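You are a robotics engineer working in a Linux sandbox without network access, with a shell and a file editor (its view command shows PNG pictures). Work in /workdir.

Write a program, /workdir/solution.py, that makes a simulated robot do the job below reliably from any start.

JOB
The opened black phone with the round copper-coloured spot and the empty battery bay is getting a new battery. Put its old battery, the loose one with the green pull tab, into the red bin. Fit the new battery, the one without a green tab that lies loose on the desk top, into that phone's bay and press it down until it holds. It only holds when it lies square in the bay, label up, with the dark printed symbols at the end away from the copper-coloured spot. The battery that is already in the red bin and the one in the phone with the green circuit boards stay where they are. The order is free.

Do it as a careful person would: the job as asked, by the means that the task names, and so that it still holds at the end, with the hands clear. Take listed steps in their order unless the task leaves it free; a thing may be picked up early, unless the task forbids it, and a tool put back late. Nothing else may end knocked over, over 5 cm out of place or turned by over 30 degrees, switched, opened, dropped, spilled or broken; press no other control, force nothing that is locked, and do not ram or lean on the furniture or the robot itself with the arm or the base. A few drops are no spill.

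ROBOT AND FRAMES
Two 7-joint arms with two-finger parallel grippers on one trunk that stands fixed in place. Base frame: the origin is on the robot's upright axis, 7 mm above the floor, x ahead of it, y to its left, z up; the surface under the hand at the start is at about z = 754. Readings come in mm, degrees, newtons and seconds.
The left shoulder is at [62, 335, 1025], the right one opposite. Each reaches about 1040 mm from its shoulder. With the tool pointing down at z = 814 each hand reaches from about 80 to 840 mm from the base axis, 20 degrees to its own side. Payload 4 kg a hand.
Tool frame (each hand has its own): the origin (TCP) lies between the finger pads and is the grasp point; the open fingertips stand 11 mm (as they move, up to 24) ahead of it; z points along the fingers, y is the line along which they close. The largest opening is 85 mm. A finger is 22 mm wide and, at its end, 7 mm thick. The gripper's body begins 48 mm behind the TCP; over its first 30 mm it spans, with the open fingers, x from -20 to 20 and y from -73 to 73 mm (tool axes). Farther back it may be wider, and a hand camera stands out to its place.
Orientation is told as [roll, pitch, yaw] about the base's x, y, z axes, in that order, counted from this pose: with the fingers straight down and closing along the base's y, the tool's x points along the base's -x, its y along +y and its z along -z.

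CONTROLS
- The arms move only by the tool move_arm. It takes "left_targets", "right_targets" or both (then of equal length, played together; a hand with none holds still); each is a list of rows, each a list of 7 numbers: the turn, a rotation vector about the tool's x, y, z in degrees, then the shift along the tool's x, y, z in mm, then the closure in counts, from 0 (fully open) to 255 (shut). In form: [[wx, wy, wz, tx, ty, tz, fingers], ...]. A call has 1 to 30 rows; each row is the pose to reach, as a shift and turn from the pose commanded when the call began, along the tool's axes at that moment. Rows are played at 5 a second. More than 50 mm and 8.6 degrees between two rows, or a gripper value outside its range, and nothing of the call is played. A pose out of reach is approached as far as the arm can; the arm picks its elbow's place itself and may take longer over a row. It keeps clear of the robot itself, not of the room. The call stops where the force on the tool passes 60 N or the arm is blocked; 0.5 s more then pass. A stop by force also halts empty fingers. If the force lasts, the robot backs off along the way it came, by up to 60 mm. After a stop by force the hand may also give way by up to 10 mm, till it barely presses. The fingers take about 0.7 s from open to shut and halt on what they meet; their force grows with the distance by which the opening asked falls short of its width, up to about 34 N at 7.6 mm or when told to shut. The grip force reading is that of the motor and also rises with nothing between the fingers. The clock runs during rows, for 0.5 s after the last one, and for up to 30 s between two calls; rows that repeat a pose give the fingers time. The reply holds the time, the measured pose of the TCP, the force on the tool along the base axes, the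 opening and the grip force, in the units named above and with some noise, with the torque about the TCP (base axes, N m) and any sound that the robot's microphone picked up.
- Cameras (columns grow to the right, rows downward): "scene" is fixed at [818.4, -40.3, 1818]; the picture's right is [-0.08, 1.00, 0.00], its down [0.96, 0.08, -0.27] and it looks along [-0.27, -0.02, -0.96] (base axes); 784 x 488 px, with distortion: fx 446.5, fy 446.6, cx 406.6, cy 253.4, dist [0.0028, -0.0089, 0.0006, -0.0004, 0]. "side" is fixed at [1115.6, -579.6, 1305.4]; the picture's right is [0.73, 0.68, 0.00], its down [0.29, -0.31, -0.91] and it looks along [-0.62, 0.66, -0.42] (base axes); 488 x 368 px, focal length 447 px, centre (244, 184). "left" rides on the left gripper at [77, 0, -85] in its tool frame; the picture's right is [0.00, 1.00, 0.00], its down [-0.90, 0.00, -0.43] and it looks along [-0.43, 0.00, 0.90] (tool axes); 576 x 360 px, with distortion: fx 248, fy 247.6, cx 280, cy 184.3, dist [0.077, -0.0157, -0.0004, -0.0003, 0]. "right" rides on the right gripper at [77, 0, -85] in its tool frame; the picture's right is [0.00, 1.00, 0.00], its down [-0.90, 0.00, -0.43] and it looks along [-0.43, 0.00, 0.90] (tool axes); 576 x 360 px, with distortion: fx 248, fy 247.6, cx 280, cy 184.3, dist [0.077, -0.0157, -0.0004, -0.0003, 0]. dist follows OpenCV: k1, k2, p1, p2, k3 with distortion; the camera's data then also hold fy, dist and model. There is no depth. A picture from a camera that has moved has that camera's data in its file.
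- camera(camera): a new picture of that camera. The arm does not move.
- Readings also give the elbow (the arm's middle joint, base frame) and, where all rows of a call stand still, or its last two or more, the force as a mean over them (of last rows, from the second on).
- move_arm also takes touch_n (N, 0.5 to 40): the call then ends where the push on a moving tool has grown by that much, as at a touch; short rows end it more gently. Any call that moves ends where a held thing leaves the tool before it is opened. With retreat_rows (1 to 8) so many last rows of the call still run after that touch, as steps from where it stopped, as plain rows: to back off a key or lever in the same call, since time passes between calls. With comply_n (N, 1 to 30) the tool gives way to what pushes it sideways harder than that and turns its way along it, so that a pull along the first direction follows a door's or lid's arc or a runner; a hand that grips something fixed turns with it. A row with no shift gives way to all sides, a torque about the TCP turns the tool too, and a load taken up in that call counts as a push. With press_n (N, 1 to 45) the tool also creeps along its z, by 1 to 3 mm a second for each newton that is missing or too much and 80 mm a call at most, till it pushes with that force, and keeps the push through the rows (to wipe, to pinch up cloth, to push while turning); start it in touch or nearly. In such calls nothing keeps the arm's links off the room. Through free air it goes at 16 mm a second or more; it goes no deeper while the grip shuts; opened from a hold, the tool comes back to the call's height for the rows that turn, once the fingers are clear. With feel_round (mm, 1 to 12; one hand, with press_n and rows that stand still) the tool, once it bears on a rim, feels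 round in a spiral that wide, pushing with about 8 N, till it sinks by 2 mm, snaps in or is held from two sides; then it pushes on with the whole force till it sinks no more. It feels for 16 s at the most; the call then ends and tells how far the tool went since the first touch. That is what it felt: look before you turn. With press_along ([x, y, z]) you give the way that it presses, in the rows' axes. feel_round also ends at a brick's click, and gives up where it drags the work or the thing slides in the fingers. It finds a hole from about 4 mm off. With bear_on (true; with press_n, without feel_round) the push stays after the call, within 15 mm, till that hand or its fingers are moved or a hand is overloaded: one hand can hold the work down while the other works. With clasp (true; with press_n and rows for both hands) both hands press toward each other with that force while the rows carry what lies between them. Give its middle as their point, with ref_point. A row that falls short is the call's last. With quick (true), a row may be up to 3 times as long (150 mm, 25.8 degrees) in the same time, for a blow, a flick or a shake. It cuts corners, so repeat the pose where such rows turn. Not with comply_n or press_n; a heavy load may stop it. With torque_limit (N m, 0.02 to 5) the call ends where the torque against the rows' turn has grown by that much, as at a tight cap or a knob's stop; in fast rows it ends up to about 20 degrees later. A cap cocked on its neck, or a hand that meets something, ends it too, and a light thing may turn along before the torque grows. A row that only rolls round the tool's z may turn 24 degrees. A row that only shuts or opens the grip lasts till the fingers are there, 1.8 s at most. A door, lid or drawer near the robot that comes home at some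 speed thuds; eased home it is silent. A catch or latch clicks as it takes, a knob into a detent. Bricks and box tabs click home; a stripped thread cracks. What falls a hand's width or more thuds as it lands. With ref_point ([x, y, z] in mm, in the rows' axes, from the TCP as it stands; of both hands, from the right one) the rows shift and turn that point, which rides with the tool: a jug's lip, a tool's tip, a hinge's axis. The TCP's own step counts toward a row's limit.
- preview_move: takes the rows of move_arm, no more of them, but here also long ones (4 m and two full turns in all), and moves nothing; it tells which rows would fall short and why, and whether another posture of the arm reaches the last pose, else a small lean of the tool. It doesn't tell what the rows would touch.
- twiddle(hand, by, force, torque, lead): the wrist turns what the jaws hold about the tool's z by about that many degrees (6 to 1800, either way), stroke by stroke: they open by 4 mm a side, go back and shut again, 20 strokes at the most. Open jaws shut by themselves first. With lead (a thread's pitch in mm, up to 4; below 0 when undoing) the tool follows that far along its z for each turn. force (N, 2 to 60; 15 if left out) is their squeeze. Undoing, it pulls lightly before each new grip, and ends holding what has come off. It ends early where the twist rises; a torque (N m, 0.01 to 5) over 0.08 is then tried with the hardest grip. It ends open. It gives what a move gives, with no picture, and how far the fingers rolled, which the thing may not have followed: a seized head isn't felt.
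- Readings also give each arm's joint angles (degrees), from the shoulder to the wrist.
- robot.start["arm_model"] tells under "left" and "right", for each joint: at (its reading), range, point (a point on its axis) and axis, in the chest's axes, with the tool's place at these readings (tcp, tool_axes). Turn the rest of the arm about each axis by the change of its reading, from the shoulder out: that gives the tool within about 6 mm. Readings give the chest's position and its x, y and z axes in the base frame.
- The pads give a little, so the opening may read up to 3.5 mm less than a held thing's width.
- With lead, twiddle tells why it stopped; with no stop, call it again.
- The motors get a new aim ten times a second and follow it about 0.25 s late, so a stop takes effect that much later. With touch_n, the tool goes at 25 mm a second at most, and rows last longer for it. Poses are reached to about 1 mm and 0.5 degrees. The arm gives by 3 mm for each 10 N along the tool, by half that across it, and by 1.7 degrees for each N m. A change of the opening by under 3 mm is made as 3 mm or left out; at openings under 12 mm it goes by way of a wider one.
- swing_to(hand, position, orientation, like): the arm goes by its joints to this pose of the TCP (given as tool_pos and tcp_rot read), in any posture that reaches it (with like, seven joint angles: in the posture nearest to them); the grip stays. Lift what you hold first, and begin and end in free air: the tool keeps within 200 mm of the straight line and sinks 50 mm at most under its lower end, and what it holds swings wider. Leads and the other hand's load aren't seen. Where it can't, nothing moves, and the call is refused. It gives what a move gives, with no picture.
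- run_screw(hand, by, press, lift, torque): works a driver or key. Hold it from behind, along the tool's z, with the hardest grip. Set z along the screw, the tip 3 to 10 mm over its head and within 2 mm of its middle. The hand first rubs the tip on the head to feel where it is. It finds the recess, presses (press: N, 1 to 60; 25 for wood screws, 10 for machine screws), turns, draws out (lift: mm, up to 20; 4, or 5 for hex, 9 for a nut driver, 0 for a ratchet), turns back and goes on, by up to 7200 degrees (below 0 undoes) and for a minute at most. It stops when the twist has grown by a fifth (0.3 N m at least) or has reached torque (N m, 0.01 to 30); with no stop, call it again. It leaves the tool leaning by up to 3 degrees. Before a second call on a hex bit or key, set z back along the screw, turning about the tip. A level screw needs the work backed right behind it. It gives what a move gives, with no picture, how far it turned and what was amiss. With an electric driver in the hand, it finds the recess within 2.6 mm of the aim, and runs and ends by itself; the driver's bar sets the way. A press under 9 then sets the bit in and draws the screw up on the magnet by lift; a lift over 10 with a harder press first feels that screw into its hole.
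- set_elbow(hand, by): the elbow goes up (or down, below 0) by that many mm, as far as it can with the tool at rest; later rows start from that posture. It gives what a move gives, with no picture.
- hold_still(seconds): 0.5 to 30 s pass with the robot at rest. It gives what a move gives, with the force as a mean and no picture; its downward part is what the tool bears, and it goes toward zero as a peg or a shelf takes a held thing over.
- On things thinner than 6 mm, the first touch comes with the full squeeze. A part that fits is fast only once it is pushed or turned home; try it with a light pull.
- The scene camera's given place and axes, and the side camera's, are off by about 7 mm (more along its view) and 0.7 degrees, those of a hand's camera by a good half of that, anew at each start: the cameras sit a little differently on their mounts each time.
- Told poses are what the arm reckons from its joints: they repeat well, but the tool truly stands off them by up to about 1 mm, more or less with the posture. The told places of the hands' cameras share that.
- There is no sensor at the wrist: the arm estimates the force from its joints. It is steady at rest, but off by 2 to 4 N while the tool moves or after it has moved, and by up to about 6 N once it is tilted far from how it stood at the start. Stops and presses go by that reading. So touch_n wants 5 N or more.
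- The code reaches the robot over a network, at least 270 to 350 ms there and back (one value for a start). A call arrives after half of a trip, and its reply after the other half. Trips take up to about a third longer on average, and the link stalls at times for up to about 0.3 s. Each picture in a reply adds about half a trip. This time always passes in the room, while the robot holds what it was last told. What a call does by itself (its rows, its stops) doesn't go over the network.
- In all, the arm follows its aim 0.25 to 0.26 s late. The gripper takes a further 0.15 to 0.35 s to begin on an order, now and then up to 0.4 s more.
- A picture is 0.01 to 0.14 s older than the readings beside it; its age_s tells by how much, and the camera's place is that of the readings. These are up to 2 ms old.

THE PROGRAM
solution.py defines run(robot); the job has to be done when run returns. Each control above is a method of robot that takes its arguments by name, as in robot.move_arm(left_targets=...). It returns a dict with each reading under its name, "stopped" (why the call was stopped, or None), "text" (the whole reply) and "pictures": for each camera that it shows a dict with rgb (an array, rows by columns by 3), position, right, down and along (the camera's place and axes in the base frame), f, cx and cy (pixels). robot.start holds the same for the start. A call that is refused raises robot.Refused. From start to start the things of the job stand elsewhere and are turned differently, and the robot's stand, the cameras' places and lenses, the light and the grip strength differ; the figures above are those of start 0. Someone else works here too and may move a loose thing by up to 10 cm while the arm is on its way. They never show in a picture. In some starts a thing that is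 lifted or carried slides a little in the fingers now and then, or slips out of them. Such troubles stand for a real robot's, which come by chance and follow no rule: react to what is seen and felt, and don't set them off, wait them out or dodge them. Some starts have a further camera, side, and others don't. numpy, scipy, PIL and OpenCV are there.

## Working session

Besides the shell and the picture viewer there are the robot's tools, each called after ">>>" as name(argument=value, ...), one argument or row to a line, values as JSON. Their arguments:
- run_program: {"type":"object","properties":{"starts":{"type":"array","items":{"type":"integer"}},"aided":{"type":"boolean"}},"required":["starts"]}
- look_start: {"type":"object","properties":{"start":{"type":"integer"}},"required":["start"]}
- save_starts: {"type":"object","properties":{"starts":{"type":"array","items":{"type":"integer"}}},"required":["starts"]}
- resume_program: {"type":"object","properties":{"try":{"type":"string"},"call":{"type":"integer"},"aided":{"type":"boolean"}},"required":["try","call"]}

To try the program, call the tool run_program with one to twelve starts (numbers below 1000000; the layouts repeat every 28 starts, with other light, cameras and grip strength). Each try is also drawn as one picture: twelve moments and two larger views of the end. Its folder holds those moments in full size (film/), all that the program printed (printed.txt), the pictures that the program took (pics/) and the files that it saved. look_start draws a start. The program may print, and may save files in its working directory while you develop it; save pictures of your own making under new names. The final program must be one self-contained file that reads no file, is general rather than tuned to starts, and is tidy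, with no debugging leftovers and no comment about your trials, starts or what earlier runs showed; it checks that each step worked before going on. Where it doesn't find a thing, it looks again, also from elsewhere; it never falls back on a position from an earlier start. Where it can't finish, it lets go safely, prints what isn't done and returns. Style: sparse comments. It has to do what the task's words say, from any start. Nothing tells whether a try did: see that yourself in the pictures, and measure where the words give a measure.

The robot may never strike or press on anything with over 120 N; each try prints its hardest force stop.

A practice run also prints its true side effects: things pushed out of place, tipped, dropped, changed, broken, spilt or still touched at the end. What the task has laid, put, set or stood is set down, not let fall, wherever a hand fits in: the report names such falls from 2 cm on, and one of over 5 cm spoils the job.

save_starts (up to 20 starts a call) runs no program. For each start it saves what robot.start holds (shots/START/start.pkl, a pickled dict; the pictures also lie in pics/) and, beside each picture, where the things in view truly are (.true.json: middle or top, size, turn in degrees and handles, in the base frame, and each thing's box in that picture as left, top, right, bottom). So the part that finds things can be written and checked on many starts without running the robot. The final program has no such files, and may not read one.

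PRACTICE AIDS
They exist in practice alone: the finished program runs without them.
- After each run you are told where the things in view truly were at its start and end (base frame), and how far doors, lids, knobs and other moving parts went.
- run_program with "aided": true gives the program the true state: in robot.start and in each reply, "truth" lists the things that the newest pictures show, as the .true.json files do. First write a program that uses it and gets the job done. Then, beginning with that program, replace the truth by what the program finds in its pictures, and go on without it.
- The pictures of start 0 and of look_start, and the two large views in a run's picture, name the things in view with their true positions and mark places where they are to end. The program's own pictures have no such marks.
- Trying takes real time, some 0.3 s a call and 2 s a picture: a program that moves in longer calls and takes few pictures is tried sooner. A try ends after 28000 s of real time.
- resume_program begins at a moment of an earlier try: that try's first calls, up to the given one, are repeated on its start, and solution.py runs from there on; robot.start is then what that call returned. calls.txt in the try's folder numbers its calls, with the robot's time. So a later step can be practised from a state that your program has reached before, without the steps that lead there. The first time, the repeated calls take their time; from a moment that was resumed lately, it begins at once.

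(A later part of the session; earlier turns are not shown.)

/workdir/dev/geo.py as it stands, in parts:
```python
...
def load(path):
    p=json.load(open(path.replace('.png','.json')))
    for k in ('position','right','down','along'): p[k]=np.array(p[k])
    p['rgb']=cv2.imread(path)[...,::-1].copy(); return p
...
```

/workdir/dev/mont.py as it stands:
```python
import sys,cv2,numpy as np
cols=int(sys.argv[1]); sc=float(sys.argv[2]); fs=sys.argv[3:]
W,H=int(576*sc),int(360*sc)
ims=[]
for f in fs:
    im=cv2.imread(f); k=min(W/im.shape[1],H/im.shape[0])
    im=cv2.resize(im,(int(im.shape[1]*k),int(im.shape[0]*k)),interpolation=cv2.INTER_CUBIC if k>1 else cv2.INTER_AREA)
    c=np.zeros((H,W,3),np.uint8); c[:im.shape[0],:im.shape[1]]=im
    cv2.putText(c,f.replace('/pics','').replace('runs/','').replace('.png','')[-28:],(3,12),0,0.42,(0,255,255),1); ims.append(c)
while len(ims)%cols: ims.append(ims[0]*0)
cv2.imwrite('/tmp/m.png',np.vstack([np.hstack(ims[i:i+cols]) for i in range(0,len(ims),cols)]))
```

```bash
cd /workdir/dev && cat p1_vision.py
```

```text
# ---------------------------------------------------------------- what the things look like

def whiteness(rgb):
    return rgb.min(-1)


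def brightness(rgb):
    return rgb.max(-1)


def warmth(rgb):
    return np.maximum(rgb[..., 0] - rgb[..., 2], 0)


def coolness(rgb):
    return (rgb[..., 1] + rgb[..., 2]) / 2 - rgb[..., 0]


def greyness(rgb):
    return rgb.mean(-1)


def paleness(rgb):
    return (whiteness(rgb) + 10) / (brightness(rgb) + 10)


def yellowness(rgb):
    return 200 * np.clip((rgb[..., :2].min(-1) - rgb[..., 2]) / (brightness(rgb) + 10), 0, 1)


def redness(rgb):
    share = (rgb[..., 0] - rgb[..., 1] - np.abs(rgb[..., 1] - rgb[..., 2]) / 2) / (rgb[..., 0] + 15)
    return 400 * np.clip(share, 0.1, 0.4)


def colour(rgb):
    return 60 * np.log(rgb + 30)


def contrast(rgb):
    slopes = np.concatenate(np.gradient(colour(rgb), axis=(0, 1)), -1)
    return cv2.GaussianBlur(np.tanh((slopes ** 2).sum(-1) / 150), (0, 0), 0.8)


def outline(x, y, half_x, half_y):
    return np.array([(x - half_x, y - half_y), (x + half_x, y - half_y),
                     (x + half_x, y + half_y), (x - half_x, y + half_y)])


def edge(channel, a, b, count, z=0.0):
    """Sample points of an edge; the channel is higher on the left of the way from a to b."""
    a, b = np.array([*a, z], float), np.array([*b, z], float)
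    points = a + ((np.arange(count) + 0.5) / count)[:, None] * (b - a)
    return channel, points, np.cross(b - a, UP) / np.linalg.norm(b - a)


def edges_round(channel, corners, count):
    return [edge(channel, a + 0.12 * (b - a), b - 0.12 * (b - a), count)
            for a, b in zip(corners, np.roll(corners, -1, axis=0))]


class Shape:
    """A flat thing seen from above: its coloured patches, and the edges by which it is measured."""

    def __init__(self, half, patches, edges, channels):
        self.half, self.patches, self.edges, self.channels = half, patches, edges, channels

    def draw(self, half_x, half_y, step, yaw=0.0):
        fine = 4
        rows, cols = 2 * int(half_x / step) + 1, 2 * int(half_y / step) + 1
        canvas = np.full((rows * fine, cols * fine, 3), (40, 130, 170), np.uint8)
        for corners, paint in self.patches:
            at = (corners @ turn(UP * yaw)[:2, :2].T / step + (rows / 2, cols / 2)) * fine - 0.5
            cv2.fillPoly(canvas, [np.round(at[:, ::-1] * 16).astype(np.int32)], paint, shift=4)
        return cv2.resize(canvas, (cols, rows), interpolation=cv2.INTER_AREA).astype(np.float32)

    def features(self, rgb):
        return np.dstack([weight * channel(rgb) for channel, weight in self.channels])


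# A battery's frame lies in the middle of its label, with x pointing away from the printed symbols.
BATTERY_WIDTH, BATTERY_THICKNESS = 62.0, 4.4
LABEL = outline(0, 0, 37.3, 30.1)
BATTERY = Shape(
    half=(42.0, BATTERY_WIDTH / 2),
    patches=[(outline(0, 0, 42, 30.7), (190, 170, 50)), (LABEL, (210, 210, 210)),
             (outline(-29, -2.4, 5, 5), (130, 130, 130)), (outline(-26.5, -18.2, 6, 4.5), (160, 160, 160)),
             (outline(9.5, 0, 2.3, 13.7), (165, 165, 165)), (outline(9.7, 22.5, 3.3, 3.3), (140, 140, 140)),
             (outline(40.3, 20, 1.5, 4), (60, 60, 60))],
    edges=edges_round(whiteness, LABEL, 20),
    channels=[(whiteness, 1.0), (warmth, 2.0)])
SIDES_AND_TAPES = [BATTERY.edges[0], BATTERY.edges[2],
                   edge(yellowness, (37, 23), (37, -23), 20), edge(yellowness, (-37, -23), (-37, 23), 20)]
BATTERY_BACK = Shape(
    half=BATTERY.half,
    patches=[(outline(0, 0, *BATTERY.half), (150, 150, 150))],
    edges=edges_round(colour, outline(0, 0, *BATTERY.half), 20),
    channels=[(contrast, 1.0), (paleness, 1.0)])
BATTERY_CORNERS = np.array([(*xy, z) for xy in outline(0, 0, *BATTERY.half) for z in (0, -BATTERY_THICKNESS)])

# The phone's frame lies in the middle of its top, with x pointing toward the copper spot.
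COPPER = np.array([(37.5, -1.3), (40.0, -7.9), (49.0, -8.6), (53.1, -4.5), (53.1, 2.4), (49.0, 6.8), (39.5, 5.2)])
STICKERS = [outline(41.6, 18.2, 4.0, 3.9), outline(63.3, -18.1, 4.0, 3.9)]
PHONE = Shape(
    half=(81.0, 36.5),
    patches=[(outline(0, 0, 81, 36.5), (50, 50, 52)), (outline(-13.7, 0, 43.5, 32), (65, 65, 65)),
             (COPPER, (205, 150, 115)), (outline(-23.6, 33.6, 3.7, 2.0), (140, 135, 90)),
             (outline(46.8, -12.6, 2.2, 2.2), (130, 135, 130)),
             *[(sticker, (175, 175, 175)) for sticker in STICKERS]],
    edges=[edge(coolness, (70, -37.1), (-70, -37.1), 28, -1), edge(coolness, (-70, 37.1), (70, 37.1), 28, -1),
           edge(coolness, (81.6, 26), (81.6, -26), 12, -1), edge(coolness, (-81.6, -26), (-81.6, 26), 12, -1),
           *edges_round(greyness, COPPER, 2),
           *[e for sticker in STICKERS for e in edges_round(greyness, sticker, 3)]],
    channels=[(whiteness, 1.5), (warmth, 4.0), (brightness, 1.0)])
PHONE_THICKNESS = 7.0
BAY = Pose((-13.9, -0.25, 0.0))

# The bin's frame lies in the middle of its rim, with x pointing away from its low front wall.
BIN_HALF, BIN_INSIDE, BIN_HEIGHT, BIN_FRONT = (117.0, 75.0), (111.0, 69.0), 126.0, 66.0
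BIN_EDGES = [edge(redness, (-105, -75), (105, -75), 30), edge(redness, (105, 75), (-105, 75), 30),
             edge(redness, (117, -65), (117, 65), 20),
             edge(redness, (-117, 55), (-117, -55), 12, BIN_FRONT - BIN_HEIGHT)]


# ---------------------------------------------------------------- finding and measuring

ANY_LIE = dict(reaches=(6, 4, 2.5, 1.5), height_play=4.0, tilt_play=2.5)


def find_edges(view, edges, pose, reach):
    """Looks across each model edge; gives the model points, their normals and the pixels found."""
    rgb = view.rgb.astype(np.float32)
    light = 255 * (rgb / 255) ** 2.2
    images = {channel: channel(rgb if channel in (redness, yellowness, colour) else light) for channel in {e[0] for e in edges}}
    found, visible = [], 0
    for channel, points, normal in edges:
        at, across = pose(points), pose.R @ normal
        along = pose.R @ np.cross(UP, normal)
        pixel = 1 / max(np.linalg.norm(view.project(at.mean(0) + across) - view.project(at.mean(0))), 0.2)
        offsets = np.arange(-reach - 2 * pixel, reach + 2 * pixel, pixel / 4)
        lines = at[:, None] + offsets[:, None] * across
        strips = [view.sample(lines + k * pixel * along, images[channel]) for k in (-1, 0, 1)]
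        clear = strips[1][1].all(1)
        fall = -gaussian_filter1d(sum(s[0] for s in strips) / 3, 4.0, axis=1, order=1, mode="nearest") * 4
        if channel is colour:
            fall = np.linalg.norm(fall, axis=-1)
        visible += clear.sum()
        for i in np.flatnonzero(clear):
            k = int(fall[i].argmax())
            if 0 < k < len(offsets) - 1 and fall[i, k] > 1.5:
                a, b, c = fall[i, k - 1:k + 2]
                shift = offsets[k] + pixel / 8 * (a - c) / min(a - 2 * b + c, -1e-9)
                found.append([*points[i], *normal, *view.project(at[i] + shift * across)])
    found = np.array(found).reshape(-1, 8)
    return found[:, :3], found[:, 3:6], found[:, 6:], visible


def fit(views, edges, pose, reaches, height_play=1.0, tilt_play=0.01):
    """Moves a pose till the model's edges lie on those in the pictures; also gives the share that do."""
    play = np.array([50, 50, height_play, tilt_play, tilt_play, 30], float)

    def moved(x):
        return pose @ Pose(x[:3] * play[:3], turn(x[3:] * play[3:]))

    def misses(x):
        now, out = moved(x), []
        for view, (points, normals, pixels, _) in zip(views, found):
            at = view.project(now(points))
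            along = view.project(now(points + np.cross(UP, normals))) - at
            along /= np.linalg.norm(along, axis=1, keepdims=True) + 1e-9
            out.append((pixels - at)[:, 0] * along[:, 1] - (pixels - at)[:, 1] * along[:, 0])
        return np.concatenate(out)

    x = np.zeros(6)
    for reach in reaches:
        found = [find_edges(view, edges, moved(x), reach) for view in views]
        if sum(len(f[0]) for f in found) < 12:
            return pose, 0.0
        for scale in (2.0 * reach, reach, 0.4 * reach):
            weights = 1 / np.sqrt(1 + (misses(x) / max(scale, 0.5)) ** 4)
            x = least_squares(lambda x: np.concatenate([misses(x) * weights, x]), x, max_nfev=4).x
    return moved(x), float((np.abs(misses(x)) < 1.0).sum() / sum(f[3] for f in found))


def search(view, shape, plane, half, count):
    """The places in a square of a plane that look most like a shape."""
    step, radius = 2.5, np.hypot(*shape.half) + 6
    points = grid(plane, half + radius, half + radius, step)
    rgb, valid = view.sample(grid(plane, half + radius + step, half + radius + step, step / 2))
    start = (len(rgb) - 2 * len(points) + 1) // 2
    pick = (slice(start, start + 2 * len(points) - 1, 2),) * 2
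    image = shape.features(cv2.blur(rgb, (3, 3))[pick].astype(np.float32)) * valid[pick][..., None]
    best, best_yaw = np.full(image.shape[:2], -1.0), np.zeros(image.shape[:2])
    for yaw in range(0, 360, 8):
        extent = np.abs(turn(UP * yaw)[:2, :2]) @ shape.half + 6
        template = shape.features(shape.draw(*extent, step, yaw))
        score = cv2.matchTemplate(image, template, cv2.TM_CCOEFF_NORMED)
        score = np.pad(score, [(n // 2, n // 2) for n in template.shape[:2]], constant_values=-1)
        best_yaw[score > best] = yaw
        best = np.maximum(best, score)
    best[~valid[pick]] = -1
    places = []
    while len(places) < count and best.max() > 0.3:
        at = np.unravel_index(best.argmax(), best.shape)
        places.append(Pose.flat(*points[at], best_yaw[at]))
        best[np.linalg.norm(points - points[at], axis=-1) < 45] = -1
    return places


def likeness(view, shape, pose, inset=(0.0, 2.0), from_x=-np.inf):
    """Correlation between a shape's face and the picture at that pose."""
    half = np.subtract(shape.half, inset)
    rows = grid(Pose(), *half, 1.0)[:, 0, 0] >= from_x
    seen, valid = view.sample(grid(pose, *half, 1.0)[rows])
    if valid.mean() < 0.4:
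        return 0.0
    blur = max(1.0, 0.8 * np.linalg.norm(view.pose.p - pose.p) / view.focal[0])
    weight = valid[..., None].astype(np.float32).repeat(3, -1)
    details = []
    for image, sigma in ((seen.astype(np.float32), 1.0), (shape.draw(*half, 1.0)[rows], blur)):
        shading = cv2.GaussianBlur(image * weight, (0, 0), 10) / (cv2.GaussianBlur(weight, (0, 0), 10) + 1e-6)
        details.append(np.tanh((cv2.GaussianBlur(image, (0, 0), sigma) - shading)[valid].ravel() / 25))
    a, b = details
    return float(a @ b / (np.linalg.norm(a) * np.linalg.norm(b) + 1e-6))


def colours_at(view, pose, x, y, half_x, half_y):
    rgb, valid = view.sample(grid(pose @ Pose((x, y, 0)), half_x, half_y, 1.0))
    return rgb[valid].astype(np.float32) if valid.mean() > 0.5 else None


def kind_of_battery(view, pose):
    """Tells 'old', 'new', 'binned' or 'fitted' (between green boards), or None if too much is hidden."""
    def green(rgb):
        return ((rgb[:, 0] < 0.9 * rgb[:, 1]) & (rgb[:, 2] < 0.85 * rgb[:, 1])).mean()

    label, tab = colours_at(view, pose, -5, 5, 25, 18), colours_at(view, pose, 8, -24, 9, 4)
    if label is None or tab is None:
        return None
    gain = 200 / (np.percentile(label, 70, axis=0) + 1)
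    if green(tab * gain) > 0.12:
        return "old"
    around = [colours_at(view, pose, *box) for box in
              ((-53, 0, 6, 26), (62, 0, 14, 28), (0, -36, 36, 2), (0, 36, 36, 2))]
    if any(part is None for part in around):
        return None
    if sum((redness(part * gain) > 70).mean() > 0.5 for part in around) >= 3:
        return "binned"
    return "fitted" if green(np.vstack(around[:2]) * gain) > 0.08 else "new"


def measure_battery(view, guess, reaches=(5, 2.5, 1.5), **play):
    """A battery's pose near a guess, turned by its printed symbols; None if none is there."""
    for rough_edges in (SIDES_AND_TAPES, BATTERY.edges):
        pose = fit([view], rough_edges, guess, reaches[:-2], **play)[0]
        pose, share = fit([view], BATTERY.edges, pose, reaches[-2:], **play)
        if share > 0.6:
            pose = max((pose, pose @ Pose.flat(0, 0, 0, 180)), key=lambda p: likeness(view, BATTERY, p, (7, 4)))
            if likeness(view, BATTERY, pose) > 0.42 and likeness(view, BATTERY, pose, (7, 4)) > 0.25:
                return pose
    return None


def measure_back(view, guess, reaches=(5, 2.5, 1.5), **play):
    """The same for a battery that lies label down and shows its plain grey back."""
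    pose, share = fit([view], BATTERY_BACK.edges, guess, reaches, **play)
    rgb, valid = view.sample(grid(pose, 32, 25, 1.5))
    if share < 0.78 or valid.mean() < 0.6:
        return None
    rgb = rgb.astype(np.float32)
    shade = greyness(colour(rgb))
    marks = np.abs(cv2.GaussianBlur(shade, (0, 0), 0.8) - cv2.GaussianBlur(shade, (0, 0), 2))[valid]
    plain = np.percentile(marks, 75) < 1.5 and np.median(paleness(rgb)[valid]) > 0.75
    return pose if plain and not measure_battery(view, pose, **ANY_LIE) else None


def find_batteries(view, plane, half):
    poses = [measure_battery(view, guess, **ANY_LIE) for guess in search(view, BATTERY, plane, half, 10)]
    return [(kind_of_battery(view, pose), pose) for pose in poses if pose]


def find_backs(view, plane, half):
    poses = [measure_back(view, guess, **ANY_LIE) for guess in search(view, BATTERY_BACK, plane, half, 6)]
    return [pose for pose in poses if pose and -8 < pose.p[2] - plane.p[2] < 25]


def measure_phone(views, guess, reaches=(5, 2.5, 1.2), **play):
    pose, share = fit(views, PHONE.edges, guess, reaches, **play)
    return pose if share > 0.45 and likeness(views[-1], PHONE, pose, (6, 6), 32) > 0.6 else None


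def find_phone(view, plane, half):
    guesses = search(view, PHONE, plane, half, 4)
    for guess in guesses + [guess @ Pose.flat(0, 0, 0, 180) for guess in guesses]:
        pose = measure_phone([view], guess, height_play=4.0)
        if pose:
            return pose
    return None


def find_bin(view, desk):
    """The bin's rough pose: the one whose silhouette best covers a red patch."""
    step = 3.0
    points = grid(Pose((650, 0, desk + BIN_HEIGHT)), 480, 650, step)
    rgb, valid = view.sample(points)
    red = ((redness(cv2.blur(rgb, (3, 3)).astype(np.float32)) > 100) & valid).astype(np.uint8)
    red = cv2.morphologyEx(red, cv2.MORPH_OPEN, np.ones((3, 3), np.uint8))
    box = np.array([(*corner, z) for corner in outline(0, 0, *BIN_HALF) for z in (0, -BIN_HEIGHT)])

    def overlap(x, patch):
        rays = Pose.flat(x[0], x[1], desk + BIN_HEIGHT, x[2])(box) - view.pose.p
        shadow = view.pose.p + rays * (desk + BIN_HEIGHT - view.pose.p[2]) / rays[:, 2:]
        cells = np.round((shadow - points[0, 0])[:, 1::-1] / step * 16).astype(np.int32)
        model = cv2.fillConvexPoly(np.zeros_like(red), cv2.convexHull(cells), 1, shift=4) & valid
        return np.count_nonzero(model & patch) / np.count_nonzero(model | patch)

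    best, best_score = None, 0.7
    for contour in cv2.findContours(red, cv2.RETR_EXTERNAL, cv2.CHAIN_APPROX_SIMPLE)[0]:
        patch = cv2.fillConvexPoly(np.zeros_like(red), cv2.convexHull(contour), 1) & valid
        if patch.sum() * step ** 2 < 2.4 * BIN_HALF[0] * BIN_HALF[1]:
            continue
        middle = points[patch > 0].mean(0)
        x = max((np.array([*middle[:2], yaw]) for yaw in range(-90, 90, 15)), key=lambda x: overlap(x, patch))
        for size in (24, 24, 24, 12, 12, 12, 6, 6, 3, 3, 1.5):
            for axis in np.diag([1, 1, 0.4]):
                x = max((x + k * size * axis for k in (0, -1, 1)), key=lambda x: overlap(x, patch))
        if overlap(x, patch) > best_score:
            best_score = overlap(x, patch)
            best = Pose.flat(x[0], x[1], desk + BIN_HEIGHT, wrap(2 * x[2]) / 2)
    return best



def has_bin_moved(before, after, box):
    """Whether the later of two fixed views shows red round the bin where there was none."""
    points = grid(box.shifted(-UP * BIN_HEIGHT / 2), BIN_HALF[0] + 120, BIN_HALF[1] + 120, 2.0)
    was, now = (redness(cv2.blur(view.sample(points)[0], (3, 3)).astype(np.float32)) for view in (before, after))
    near_red = cv2.dilate((was > 70).astype(np.uint8), np.ones((3, 3), np.uint8))
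    return np.count_nonzero((now > 120) & (near_red == 0)) > 80


def clearance(box, points):
    """The least distance of points from the bin, taken as a block with a notch over its front wall."""
    local = box.inverse()(points)
    outside = np.column_stack([np.abs(local[:, :2]) - BIN_HALF, local[:, 2]])
    in_mouth = (local[:, 0] < 0) & (np.abs(local[:, 1]) < BIN_INSIDE[1] - 8)
    outside[in_mouth, 2] += BIN_HEIGHT - BIN_FRONT
    return float(outside.max(1).min())
```

```bash
cd /workdir/dev && cat p3_job.py; cat ed.py x2.py x3.py
```

```text
# ---------------------------------------------------------------- the job

READY_OPENING, RELEASE_OPENING = 69.0, 67.0
GRIP_STEPS = (65.7, 62.4, 59.0, 52.0)
GRIP_PLACES = (0, -20, 20)
TRAVEL_HEIGHT, CARRY_HEIGHT = 200.0, 25.0
TURNING_ROOM = 100.0
TITLES = {"old": "the old battery", "new": "the new battery", "phone": "the phone", "bin": "the bin"}


def within(frame, point, half):
    return bool(np.all(np.abs(frame.inverse()(point)[:2]) < half))


def grip_pose(battery, flip, lean, along, opening):
    face = battery if battery.tilt > 1.5 else Pose.flat(*battery.p, battery.yaw)
    return with_tips_at(face @ Pose((along, 0, 0)), flip, lean, opening)


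def lies_square(seat):
    return np.abs(seat.p[:2]).max() < 3 and abs(seat.yaw) < 5 and seat(BATTERY_CORNERS)[:, 2].max() < 3.4


class Job:
    def __init__(self, robot):
        self.robot = robot
        readings = dict(robot.start)
        self.hands = [Hand(robot, side, readings) for side in ("left", "right")]
        self.hand = None
        self.desk = NOMINAL_DESK
        self.places = {}
        self.measured, self.dropped, self.label_down = set(), set(), set()
        self.fitted = []
        self.bin_view = None
        self.held = None
        self.trail = []
        self.barred = []

    # -------- getting about

    def rise(self, hand):
        if hand.pose.p[2] < self.desk + TRAVEL_HEIGHT - 25:
            heights = np.linspace(hand.aim.p[2], self.desk + TRAVEL_HEIGHT - 15, 3)[1:]
            hand.go(*[hand.within_reach(hand.aim.at_height(z)) for z in heights], speed=150)

    def travel(self, pose):
        self.rise(self.hand)
        self.hand.go(self.hand.within_reach(pose.at_height(self.desk + TRAVEL_HEIGHT)))

    def park(self, hand):
        rest = np.array([340, 300 * hand.outward, NOMINAL_DESK + 370])
        if np.linalg.norm(hand.pose.p - rest) > 20:
            self.rise(hand)
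            hand.go(tool(rest, tool_yaw(hand.aim)))

    def use(self, hand):
        """Makes a hand the working one: the other stands aside and this one's camera is calibrated."""
        for other in self.hands:
            if other is not hand:
                self.park(other)
        self.hand = hand
        if hand.mount is None:
            middle, views = np.array([510, 40 * hand.outward, self.desk]), []
            for spin, lean, height in ((0, 0, 230), (0, 18, 190), (50, -12, 200), (100, 10, 190),
                                       (150, -8, 200), (180, 20, 190)):
                hand.go(tool(middle + UP * height, spin * hand.outward, lean))
                views.append(hand.look())
            hand.mount, tops = calibrate(views, Pose(middle))
            self.desk = tops - BATTERY_THICKNESS

    def nearest_hand(self, *poses):
        return max(self.hands, key=lambda hand: 80 * (hand is self.hand) + min(
            hand.spare_reach(tool(pose.p, 0)) for pose in poses))

    # -------- looking

    def scene(self):
        return View(self.robot.camera(camera="scene")["pictures"]["scene"])

    def find(self, view, name, near, half):
        plane = Pose((*near.p[:2], self.desk + 7))
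        if name == "bin":
            return find_bin(view, self.desk)
        if name == "phone":
            return find_phone(view, plane, half)
        found = find_batteries(view, plane, half)
        if name == "new" and "bin" in self.places:
            found = [(kind, pose) for kind, pose in found if not within(self.places["bin"], pose.p, BIN_INSIDE)]
        if name == "new" and name in self.dropped:
            # It may have come to lie on the green boards, so the other phone's battery is told by its place.
            poses = [pose for kind, pose in found if kind != "old" and not any(
                apart(pose, other) < 8 and abs(pose.p[2] - other.p[2]) < 5 for other in self.fitted)]
        else:
            poses = [pose for kind, pose in found if kind == name]
        if "new" not in self.dropped:
            self.fitted += [pose for kind, pose in found if kind == "fitted"]
        return min(poses, key=lambda pose: apart(pose, near), default=None)

    def survey(self, name):
        """Places at which a thing shows in views of the whole desk, from above and then by hand."""
        def views():
            for hand in self.hands:
                self.park(hand)
            yield self.scene()
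            for hand in reversed(self.hands):
                for x, y in ((430, 20), (610, 20), (560, 200)):
                    self.use(hand)
                    self.rise(hand)
                    hand.go(tool((x, y * hand.outward, self.desk + 230), 180, 22))
                    yield hand.look()

        return filter(None, (self.find(view, name, Pose((580, 0, 0)), 380) for view in views()))

    def leads(self, name):
        if name in self.places:
            yield self.places[name]
        for self.places[name] in self.survey(name):
            yield self.places[name]
        raise Trouble(f"{TITLES[name]} was not found")

    def place_of(self, name):
        return next(self.leads(name))

    def measure(self, view, name, guess, **play):
        if name == "phone":
            return measure_phone([view], guess, height_play=3.0)
        if name in self.label_down:
            return measure_back(view, guess, **(ANY_LIE | play))
        pose = measure_battery(view, guess, **(ANY_LIE | play))
        return None if pose and name == "new" and kind_of_battery(view, pose) == "old" else pose

    def locate(self, name):
        """Finds a battery or the phone by the hand's camera, from several sides if need be."""
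        for lead in self.leads(name):
            self.use(self.nearest_hand(lead))
            hand, backs = self.hand, []
            for shift in ((0, 0), (-90, 0), (-20, 80), (-20, -80)):
                above = tool(lead.p + (*shift, 0), tool_yaw(hand.aim))
                self.travel(above @ Pose((-40, 0, 0)))
                view = hand.look()
                pose = self.find(view, name, lead, 150)
                self.label_down.discard(name)
                if not pose and name in self.dropped:
                    earlier, seen = backs, find_backs(view, Pose((*lead.p[:2], self.desk + 7)), 130)
                    backs = earlier + seen
                    pose = next((back for back in seen if any(apart(back, other) < 8 for other in earlier)
                                 and apart(back, self.place_of("phone")) > 45), None)
                    self.label_down.add(name)
                if pose:
                    self.places[name] = pose
                    return pose

    def close_in(self, name, stand, heights):
        """Comes down over a thing in steps, measuring it anew at each."""
        hand = self.hand
        self.travel(stand(self.places[name]))
        for height in heights:
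            goal = hand.within_reach(stand(self.places[name]).shifted(height * UP))
            if height > BIN_HEIGHT:
                hand.go(goal)
            elif hand.move(goal, speed=25, touch_n=8):
                self.barred.append(goal)
                raise Trouble(f"the hand met something on its way to {TITLES[name]}")
            pose = self.measure(hand.look(), name, self.places[name])
            if not pose:
                raise Trouble(f"{TITLES[name]} is no longer where it was seen")
            self.places[name] = pose
        return pose

    # -------- picking up

    def is_free(self, hand, pose, opening):
        return hand.spare_reach(pose.shifted(25 * UP)) > 4 and min(
            clearance(self.places["bin"], pose(hand_points(opening))),
            clearance(self.places["bin"], pose(hand_points(max(opening, BATTERY_WIDTH))))) > 2

    def is_in_sight(self, battery, pose):
        lines = np.linspace(battery(BATTERY_CORNERS[::2]), pose(CAMERA_PLACE), 20)
        return clearance(self.places["bin"], lines.reshape(-1, 3)) > -6

    def plan_grip(self, name, battery):
        """The hand, the end over which its camera stands and its lean; None if no grip is in reach."""
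        box, options = self.places["bin"], []
        for hand, flip, lean in product(self.hands, (0, 180), (0, 5, -5, 10, -10, 16, -16, 22, -22)):
            poses = [grip_pose(battery, flip, lean, along, READY_OPENING) for along in GRIP_PLACES]
            free = [self.is_free(hand, pose, READY_OPENING) for pose in poses]
            camera_ahead = level_unit(poses[0].R[:, 0]) @ level_unit(box.p - battery.p)
            cost = abs(lean) / 8 + 1.5 * (hand is not self.hand) + (not free[0]) + 0.2 * free.count(False)
            cost += 0.4 * (-camera_ahead if name == "old" else camera_ahead)
            cost += 5 * (not self.is_in_sight(battery, poses[0]))
            cost += 3 * sum(apart(poses[0], pose) < 20 and poses[0].R[:, 0] @ pose.R[:, 0] > 0 for pose in self.barred)
            if any(free):
                options.append((cost, (hand, flip, lean)))
        return min(options, key=lambda option: option[0], default=(0, None))[1]

    def reach_round(self, battery, flip, lean, along):
        """Lowers the open fingers beside a battery; gives the side on which one was held up, or 0."""
        hand = self.hand
        start = grip_pose(battery, flip, lean, along, READY_OPENING)
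        normal = start.R @ turn((0, -lean, 0)) @ -UP
        hand.go(start.shifted(12 * normal), speed=60)
        hand.set_opening(READY_OPENING)
        torque = hand.read("torque")
        hand.feel(-20 * normal)
        slope = abs(start.R[2, 1])
        depth = (start.p - hand.pose.p) @ normal
        side = np.cross(start.R[:, 1], normal) @ (hand.read("torque") - torque)
        print("depth", round(depth, 1), "slope", round(slope, 2), "side", round(side, 2), flip, lean, along)
        if depth + 10 * min(slope, 0.15) < 2.3:
            hand.go(start.shifted(12 * normal), speed=60)
            return 1 if side > 0 else -1
        depth = min(depth - 0.5 + 3 * slope, BATTERY_THICKNESS)
        grip = grip_pose(battery, flip, lean, along, BATTERY_WIDTH).shifted(-depth * normal)
        hand.go(grip)
        hand.trim(grip.p, (0.9, 0.9, 0.4))
        return 0

    def drag(self, name, shift):
        """Slides a battery with the shut fingertips."""
        hand, battery = self.hand, self.places[name]
        spot = Pose(battery((0.4 * level_unit(shift @ battery.R) * (*BATTERY.half, 0))))
        poses = [with_tips_at(spot, tool_yaw(hand.aim) + spin, lean, 0)
                 for lean in (0, 12, -12, 24, -24) for spin in (0, 30, -30, 60, -60, 90, -90, 135, -135, 180)]
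        pose = next((pose for pose in poses if self.is_free(hand, pose, 0)), None)
        if not pose:
            raise Trouble(f"{TITLES[name]} lies out of reach")
        if abs(wrap(tool_yaw(pose) - tool_yaw(hand.aim))) > 10 or apart(pose, hand.aim) > 45:
            self.travel(pose)
        hand.set_opening(0)
        hand.move(pose.shifted(8 * UP), speed=25, touch_n=8)
        if not hand.feel(-16 * UP) or abs(hand.pose.p[2] - pose.p[2]) > 4:
            raise Trouble(f"the fingertips did not meet {TITLES[name]}")
        hand.move(hand.aim.shifted(shift), speed=15, press_n=7)
        self.places[name] = battery.shifted(shift)

    def pick(self, name):
        battery, box = self.places[name], self.places["bin"]
        plan = self.plan_grip(name, battery)
        if not plan:
            self.drag(name, -30 * box.R[:, 0])
            raise Trouble(f"{TITLES[name]} lay where no hand could grip it")
        hand, flip, lean = plan
        self.use(hand)

        def stand(pose):
            return grip_pose(pose, flip, lean, places(pose)[0], READY_OPENING)

        def places(pose):
            free = [along for along in GRIP_PLACES
                    if self.is_free(hand, grip_pose(pose, flip, lean, along, READY_OPENING), READY_OPENING)]
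            if not free:
                raise Trouble(f"there is no room to grip {TITLES[name]}")
            return free

        hand.set_opening(FULL_OPENING)
        battery = self.close_in(name, stand, (135, 55, 18))
        for along in places(battery):
            side = self.reach_round(battery, flip, lean, along)
            if not side:
                hand.set_opening(*GRIP_STEPS)
                break
        if not hand.holding:
            hand.set_opening(READY_OPENING)
            hand.go(hand.aim.shifted(25 * UP), speed=60)
            again = self.measure(hand.look(), name, battery)
            if again:
                self.places[name] = again
                self.drag(name, 18 * level_unit(-side * hand.aim.R[:, 1] if side else again.R[:, 2]))
            raise Trouble(f"the fingers did not get round {TITLES[name]}")
        self.held, self.trail = hand.pose.inverse() @ battery, [hand.aim]
        self.check_grip(name)
        lifted = max(self.hover(hand.aim, CARRY_HEIGHT), hand.aim.shifted(12 * UP), key=lambda pose: pose.p[2])
        self.carry(name, lifted, speed=60)

    # -------- carrying

    def load_points(self):
        return np.vstack([hand_points(RELEASE_OPENING), self.held(BATTERY_CORNERS)])

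    def hover(self, pose, height):
        """The tool pose at which the hand with its battery clears the desk by that height."""
        for _ in range(2):
            pose = self.hand.within_reach(pose)
            pose = pose.shifted(UP * (self.desk + height - pose(self.load_points())[:, 2].min()))
        return pose

    def check_grip(self, name):
        """Measures how the battery sits in the fingers."""
        hand = self.hand
        self.places[name] = hand.pose @ self.held
        if not hand.holding:
            self.dropped.add(name)
            raise Slip(f"{TITLES[name]} slipped out of the fingers")
        pose = self.measure(hand.look(), name, self.places[name], reaches=(10, 5, 2.5, 1.5), height_play=1.5)
        if pose:
            self.places[name], self.held = pose, hand.pose.inverse() @ pose
            print("held", self.held.p, turn_vector(self.held.R @ TOOL_DOWN))
        elif name == "new":
            raise Trouble(f"{TITLES[name]} has shifted in the fingers")

    def carry(self, name, *goals, speed=100.0):
        try:
            self.hand.go(*goals, speed=speed)
            self.trail += goals
        finally:
            self.check_grip(name)

    def way_from_bin(self):
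        """A straight step back to where the hand has room to turn, if it has none."""
        box, aim = self.places["bin"], self.hand.aim
        if not within(box, aim.p, np.add(BIN_HALF, TURNING_ROOM)):
            return []
        return [aim.shifted(-(box.inverse()(aim.p)[0] + BIN_HALF[0] + TURNING_ROOM) * box.R[:, 0])]

    def release(self):
        self.hand.set_opening(RELEASE_OPENING)
        self.held = None

    def let_go(self):
        """Leaves the hand empty and clear, with a held battery back where it was taken from."""
        hand = self.hand
        if hand is None:
            return
        if self.held and hand.holding:
            hand.move(*self.trail[:0:-1], self.trail[0].shifted(8 * UP), speed=100)
            if hand.holding and hand.feel(UP * (self.desk - hand.aim.p[2])):
                hand.move(hand.aim.shifted(0.5 * UP))
        if 45 < hand.opening < RELEASE_OPENING - 1:
            self.release()
        self.held = None
        self.rise(hand)
        hand.set_opening(FULL_OPENING)

    # -------- the old battery

    def measure_bin(self):
        for hand in self.hands:
            self.park(hand)
        self.bin_view = self.scene()
        for box in self.leads("bin"):
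            self.use(self.nearest_hand(self.place_of("old")))
            hand, seen = self.hand, []
            for back, spin in ((50, 30), (35, 45), (70, 15), (20, 30)):
                self.travel(tool(box((-back, 0, 0)), box.yaw + 180 - spin * hand.outward, 18))
                view = hand.look()
                pose, share = fit([view], BIN_EDGES, box.at_height(self.desk + BIN_HEIGHT), (30, 12, 4, 2))
                if share > 0.55 and fit([view], BIN_EDGES[2:], pose, (2,))[1] > 0.4:
                    box = self.places["bin"] = pose
                    if any(apart(pose, other) < 4 and abs(pose.yaw - other.yaw) < 2 for other in seen):
                        self.measured.add("bin")
                        return
                    seen.append(pose)

    def way_into_bin(self):
        """Over the low front wall; the knuckles are as wide as the bin, so the hand goes in turned."""
        hand, box, options = self.hand, self.places["bin"], []
        for spin in range(15, 45, 5):
            for lean in range(8, 36):
                pose = tool(box((-46, 0, 0)), box.yaw + 180 - spin * hand.outward, lean)
                points = box.inverse()(pose(self.load_points()))
                height = points[:, 2] - points[:, 2].min()
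                across, low = points[height < BIN_HEIGHT, 1], points[height < BIN_FRONT, 0]
                pose = pose.shifted(box.R @ (16 - BIN_INSIDE[0] - low.min(), -(across.max() + across.min()) / 2,
                                             BIN_FRONT + 10 - BIN_HEIGHT - points[:, 2].min()))
                if hand.spare_reach(pose) > 6:
                    options.append((np.ptp(across) + 0.3 * lean, pose))
                    break
        if not options:
            raise Trouble("the bin is out of reach")
        over = min(options, key=lambda option: option[0])[1]
        print("entry", [round(o[0]) for o in options], box.inverse() @ over)
        before = [tool(box((-BIN_HALF[0] - gap, 0, 0)), tool_yaw(over)) for gap in (TURNING_ROOM, 70)]
        return self.hover(before[0], CARRY_HEIGHT), self.hover(before[1], BIN_FRONT + 10), over

    def put_in_bin(self):
        hand = self.hand
        before, raised, over = self.way_into_bin()
        self.carry("old", *self.way_from_bin(), before)
        if has_bin_moved(self.bin_view, self.scene(), self.places["bin"]):
            self.measured.remove("bin")
            del self.places["bin"]
            raise Trouble("the bin is no longer where it was seen")
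        before, raised, over = self.way_into_bin()
        self.carry("old", raised, over)
        if not hand.feel(-(BIN_FRONT - 5) * UP, speed=25, force=8):
            hand.feel(-25 * UP)
        self.check_grip("old")
        if hand.pose.p[2] > over.p[2] - BIN_FRONT + 10:
            raise Trouble("the hand met something on its way into the bin")
        self.release()
        self.dropped.add("old")

    def bin_old_battery(self):
        if "bin" not in self.measured:
            self.measure_bin()
        if not within(self.places["bin"], self.locate("old").p, BIN_INSIDE):
            self.pick("old")
            self.put_in_bin()
            self.let_go()
            if not within(self.places["bin"], self.locate("old").p, BIN_INSIDE):
                raise Trouble("the old battery is not seen in the bin")

    # -------- the new battery

    def lay_in_bay(self):
        hand, phone = self.hand, self.places["phone"]
        self.carry("new", *self.way_from_bin(), self.hover(phone @ BAY @ self.held.inverse(), CARRY_HEIGHT))
        for gap in (8, 1.5, 0, 0, 0, 0):
            tips = self.held.inverse()(tip_points(BATTERY_WIDTH))[:, 2].min()
            target = (phone @ BAY).shifted((gap + max(4.2, 0.4 - tips)) * UP)
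            miss = target.inverse() @ self.places["new"]
            if gap or abs(miss.yaw) > 1 or miss.tilt > 1.5:
                self.carry("new", target @ self.held.inverse(), speed=60)
            else:
                self.carry("new", hand.aim.shifted(0.75 * (target.p - self.places["new"].p)))
            before, phone = phone, self.measure(hand.look(self.held), "phone", phone)
            if not phone and gap > 5:
                phone = before
            if not phone:
                self.measured.remove("phone")
                raise Trouble("the phone is no longer where it was seen")
            self.places["phone"] = phone
            miss = (phone @ BAY).inverse() @ self.places["new"]
            print("miss", miss)
            if not gap and np.abs(miss.p[:2]).max() < 0.5 and abs(miss.yaw) < 1:
                break
        self.release()
        hand.go(hand.aim.shifted(15 * UP), speed=60)

    def look_at_seat(self):
        """The battery's pose in the bay's frame."""
        hand, bay = self.hand, self.places["phone"] @ BAY
        yaw = min((bay.yaw, bay.yaw + 180), key=lambda yaw: abs(wrap(yaw - tool_yaw(hand.aim))))
        if hand.aim.p[2] > bay.p[2] + 80:
            self.travel(tool(bay.p, yaw))
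        hand.go(tool(bay.p + 36 * UP, yaw), speed=100)
        hand.set_opening(FULL_OPENING)
        view = hand.look()
        phone = measure_phone([view], self.places["phone"])
        battery = phone and self.measure(view, "new", phone @ BAY, reaches=(10, 5, 2.5, 1.5))
        if not battery:
            self.measured.remove("phone")
            raise Trouble("the new battery is not seen in the phone")
        self.places.update(phone=phone, new=battery)
        print("seat", (phone @ BAY).inverse() @ battery)
        return (phone @ BAY).inverse() @ battery

    def press_home(self):
        hand = self.hand
        hand.set_opening(0)
        if not hand.feel(-20 * UP):
            raise Trouble("the fingertips did not meet the new battery")
        snapped = any(hand.press(force, 2.0) for force in (12, 22, 33, 45))
        hand.move(hand.aim.shifted(12 * UP), speed=40)
        return snapped

    def fit_new_battery(self):
        self.place_of("bin")
        if "phone" not in self.measured:
            self.use(self.nearest_hand(self.place_of("new"), self.place_of("phone")))
            self.locate("phone")
            self.close_in("phone", lambda pose: tool(pose.p, pose.yaw), (135, 50))
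            self.measured.add("phone")
        seat = (self.places["phone"] @ BAY).inverse() @ self.locate("new")
        if "new" in self.label_down:
            raise Trouble("the new battery lies label down")
        if not (np.abs(seat.p).max() < 6 and lies_square(self.look_at_seat())):
            self.pick("new")
            self.lay_in_bay()
            if not lies_square(self.look_at_seat()):
                raise Trouble("the new battery does not lie square in the bay")
        snapped = self.press_home()
        seat = self.look_at_seat()
        if not lies_square(seat) or not (snapped or seat.p[2] < 0.5):
            raise Trouble("the new battery did not snap in")

    def attempt(self, step):
        """Runs a step till it works; gives the last reason if it never does."""
        reasons = []
        while len(reasons) < 20:
            try:
                return step()
            except (Trouble, self.robot.Refused) as trouble:
                reasons.append(str(trouble))
                hopeless = not isinstance(trouble, Slip) and reasons.count(reasons[-1]) >= 5
                print(f"Retry: {trouble}")
            with suppress(Trouble, self.robot.Refused):
                self.let_go()
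            if hopeless:
                break
        return reasons[-1]


def run(robot):
    job = Job(robot)
    steps = {"the old battery is not in the bin": job.bin_old_battery,
             "the new battery is not fitted": job.fit_new_battery}
    for lack, step in steps.items():
        reason = job.attempt(step)
        if reason:
            print(f"Not done: {lack}: {reason}")
    for hand in job.hands:
        with suppress(Trouble, robot.Refused):
            job.park(hand)
def sub(f,a,b,n=1):
    s=open(f).read(); assert s.count(a)>=1,(f,a); open(f,'w').write(s.replace(a,b) if n==0 else s.replace(a,b,n))
def between(f,a,b,new):
    s=open(f).read(); i=s.index(a); j=s.index(b,i) if b else len(s); open(f,'w').write(s[:i]+new+s[j:])


_fit = Job.fit_new_battery
def _fit2(self):
    _fit(self)
    h = self.hand
    self.travel(tool(h.aim.p, tool_yaw(h.aim) + 180))
    self.look_at_seat()
Job.fit_new_battery = _fit2


def run(robot):
    def show(tag, r):
        print('Done', tag, *[np.round(r[f'{s}_{k}']).astype(int).tolist() for s in ('right',) for k in ('tool_pos', 'tcp_rot', 'joint angles', 'elbow')], r['t'])
    show('start', robot.start)
    print('Done L', robot.start['left_joint angles'], robot.start['left_elbow'])
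    print('Done', robot.preview_move(right_targets=[[0, 0, -8, -3, 9, 8, 0]])['text'].replace('\n', ' '))
    show('elbow', robot.set_elbow(hand='right', by=200))
    show('swing', robot.swing_to(hand='right', position=[510, -40, 990], orientation=[0, 0, 0], like=[25, 0, 0, 80, 0, 98, 150]))
    r = robot.set_elbow(hand='right', by=200); show('elbow', r)
    print('Done', r['text'][-150:].replace('\n', ' '))
```

```bash
cd /workdir/dev && ls .. ../* | head -120; cat show.sh summ.py pic.py dv.py; python3 -c "
import pickle
s=pickle.load(open('../shots/0/start.pkl','rb'))
print(s.keys())
for k,v in s['arm_model'].items():
    print(k,v)
"
```

```text
../solution.py

..:
dev
pics
runs
shots
solution.py
start0

../dev:
base.py
build.sh
debug.py
dv.py
ed.py
geo.py
mont.py
old
p0_geometry.py
p1_vision.py
p2_hand.py
p3_job.py
pic.py
show.sh
sol.py
summ.py
t_cal.py
t_det.py
t_det2.py
t_det3.py
t_dim.py
t_m.py
t_m2.py
x1.py
x2.py
x3.py

../pics:

../runs:
002_start0
003_start0
005_start0
006_start0
007_start0
008_start0
009_start0
010_start1
010_start2
010_start3
010_start4
010_start5
010_start6
011_start10
011_start11
011_start12
011_start13
011_start14
011_start7
011_start8
011_start9
012_start12
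012_start14
012_start2
013_start2
014_start2
015_start2
016_start14
017_start14

../shots:
0
1
10
11
12
13
14
15
16
17
18
19
2
20
21
22
23
24
25
26
27
3
4
5
6
7
8
9

../start0:
pics
#!/bin/bash
# show.sh run from to
d=$( (ls -d /workdir/runs/$1 || ls -d /workdir/runs/$1*) 2>/dev/null | tail -1)
sed -n "/#$2 /,/#$3 /p" $d/log.txt | grep -v ' cam ' | sed -e 's/, /,/g' -e 's/^ *//' -e 's/ j4,7 [-0-9.]* [-0-9.]*//' | cut -c1-${4:-170}
import sys,glob,re,os
for d in sorted(glob.glob('/workdir/runs/*')):
    n=int(os.path.basename(d)[:3])
    if not int(sys.argv[1])<=n<=int(sys.argv[2]) or not os.path.exists(d+'/log.txt'): continue
    L=open(d+'/log.txt').read().split('\n'); out=[]; last=''
    for l in L:
        m=re.match(r'  #(\d+) ',l)
        if m: last=m.group(1)
        if l.startswith('depth'): a=l.split(); out.append(f'd{a[1]}/{a[3]}/{a[5]}({a[6]},{a[7]},{a[8]})')
        if l.startswith('touch'): a=l.split(); out.append(f'touch{float(a[1])-float(a[2]):.1f},{float(a[1])-float(a[3]):.1f}')
        if l.startswith('seat'): out.append(re.sub(r' +',' ',l[5:]).replace(' yaw','').replace(' tilt',''))
        if 'heard' in l: out.append(f'#{last}'+(re.search(r'press_n=\d+',l) or [''])[0].replace('press_n','')+l[l.index('heard')+5:][:7])
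        if l.startswith(('Retry','Not','CRASH')): out.append(f'#{last} '+l.replace('Retry: ','').replace('the ','').replace(' battery','').replace(' out of fingers','').replace('is no longer where it was seen','lost')[:80]+';')
    print(os.path.basename(d),' '.join(out))
# pic.py cols scale run:call ...
import sys,subprocess
from dv import *
fs=[];C={}
for a in sys.argv[3:]:
    if ':' in a:
        r,n=a.split(':'); V=C.setdefault(r,None) or views(r); C[r]=V
        for k in n.split(','): fs.append(V[min(V,key=lambda m:abs(m-int(k)))].file.replace('/workdir/',''))
    else: fs.append(a)
subprocess.run(['python3','dev/mont.py',*sys.argv[1:3],*fs],cwd='/workdir')
from sol import *
import pickle,glob,json
from geo import load,save
np.set_printoptions(suppress=True,precision=2,linewidth=200)
Pose.__repr__ = lambda s: f"<{s.p} yaw {s.yaw:.2f} tilt {s.tilt:.1f}>"
def views(run):
    d=(glob.glob(f'/workdir/runs/{run}') or sorted(glob.glob(f'/workdir/runs/{run}*')))[-1]
    V=pickle.load(open(d+'/views.pkl','rb')); out={}
    files=[f for f in sorted(glob.glob(d+'/pics/*.png')) if not f.split('/')[-1].startswith('000') and ('left' in f or 'right' in f)]
    for n,r in V.items():
        for f in files:
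            if np.allclose(json.load(open(f[:-3]+'json'))['position'],r['told'][0],atol=1e-3):
                v=View(load(f)); v.pose=Pose(r['p'],r['R']); v.clear=cv2.imdecode(r['clear'],0); v.tool=Pose(r['tp'],r['tR']); v.w=r['w']; v.side=r['side']; v.file=f
                out[n]=v; files=files[files.index(f)+1:]; break
    return out
def edge_offsets(V,edges,pose,reach=1.5):
    # per edge: outward offset and height that best explain all views
    for i,e in enumerate(edges):
        A,b,per=[],[],[]
        for v in V:
            pts,nrm,px,_=find_edges(v,[e],pose,reach)[:4]
            if len(pts)<max(1,len(e[1])//3): per.append(np.nan); continue
            ray=np.column_stack([v.undistort(px),np.ones(len(px))])@v.pose.R.T@pose.R; c=pose.inverse()(v.pose.p)
            hit=c+ray*((pts[:,2]-c[2])/ray[:,2])[:,None]
            o=np.median(((hit-pts)*nrm).sum(1)); s=np.median((ray*nrm).sum(1)/ray[:,2])
            A.append([1,-s]); b.append(o); per.append(o)
        x=np.linalg.lstsq(np.array(A+[[0,0.1]]),np.array(b+[0]),rcond=None)[0]
        yield i,e,x,np.array(per)
dict_keys(['stopped', 'text', 't', 'left_tool_pos', 'left_tcp_rot', 'left_force', 'left_torque', 'left_gripper_width', 'left_finger_force', 'left_joint angles', 'left_elbow', 'right_tool_pos', 'right_tcp_rot', 'right_force', 'right_torque', 'right_gripper_width', 'right_finger_force', 'right_joint angles', 'right_elbow', 'chest position', 'chest axes', 'pictures', 'arm_model'])
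left {'at': [25.02, 0.38, -4.3, 81.41, 0.08, 98.19, 150.65], 'range': [[-175.0, 175.0], [-126.0, 126.0], [-175.0, 175.0], [2.0, 145.0], [-175.0, 175.0], [-117.0, 117.0], [-175.0, 175.0]], 'point': [[60.0, 330.0, -128.4], [62.3, 334.9, 0.0], [66.2, 340.1, 210.4], [64.4, 333.9, 420.8], [241.1, 227.4, 450.5], [332.5, 175.9, 465.6], [332.5, 175.8, 298.2]], 'axis': [[0.0, 0.0, -1.0], [0.423, 0.9061, 0.0], [0.006, -0.0028, 1.0], [0.4897, 0.8719, -0.0005], [0.863, -0.4846, 0.1428], [0.4895, 0.872, 0.0009], [0.0006, 0.0006, -1.0]], 'slides': [False, False, False, False, False, False, False], 'tcp': [332.6, 175.9, 156.1], 'tool_axes': [[-1.0, -0.0008, -0.0006], [-0.0008, 1.0, 0.0006], [0.0006, 0.0006, -1.0]]}
right {'at': [30.3, 2.24, -0.73, 79.36, 0.03, 98.4, 149.08], 'range': [[-175.0, 175.0], [-126.0, 126.0], [-175.0, 175.0], [2.0, 145.0], [-175.0, 175.0], [-117.0, 117.0], [-175.0, 175.0]], 'point': [[60.0, -330.0, -128.4], [62.7, -334.6, 0.0], [73.0, -336.0, 210.2], [76.8, -326.4, 420.4], [250.2, -214.6, 450.9], [339.9, -160.5, 466.4], [339.9, -160.3, 298.9]], 'axis': [[0.0, 0.0, 1.0], [-0.5046, 0.8634, 0.0], [-0.0337, -0.0197, -0.9992], [-0.5155, 0.8569, 0.0005], [-0.8477, -0.5099, -0.1461], [-0.5155, 0.8569, -0.0001], [-0.0001, 0.0, 1.0]], 'slides': [False, False, False, False, False, False, False], 'tcp': [339.9, -160.3, 156.9], 'tool_axes': [[-1.0, -0.0019, -0.0001], [-0.0019, 1.0, 0.0], [0.0001, 0.0, -1.0]]}
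```

```bash
cd /workdir && python3 dev/mont.py 2 1.3 shots/3/pics/000_scene.png start0/pics/000_side.png; ls /tmp/m.png
```

```text
/tmp/m.png
```

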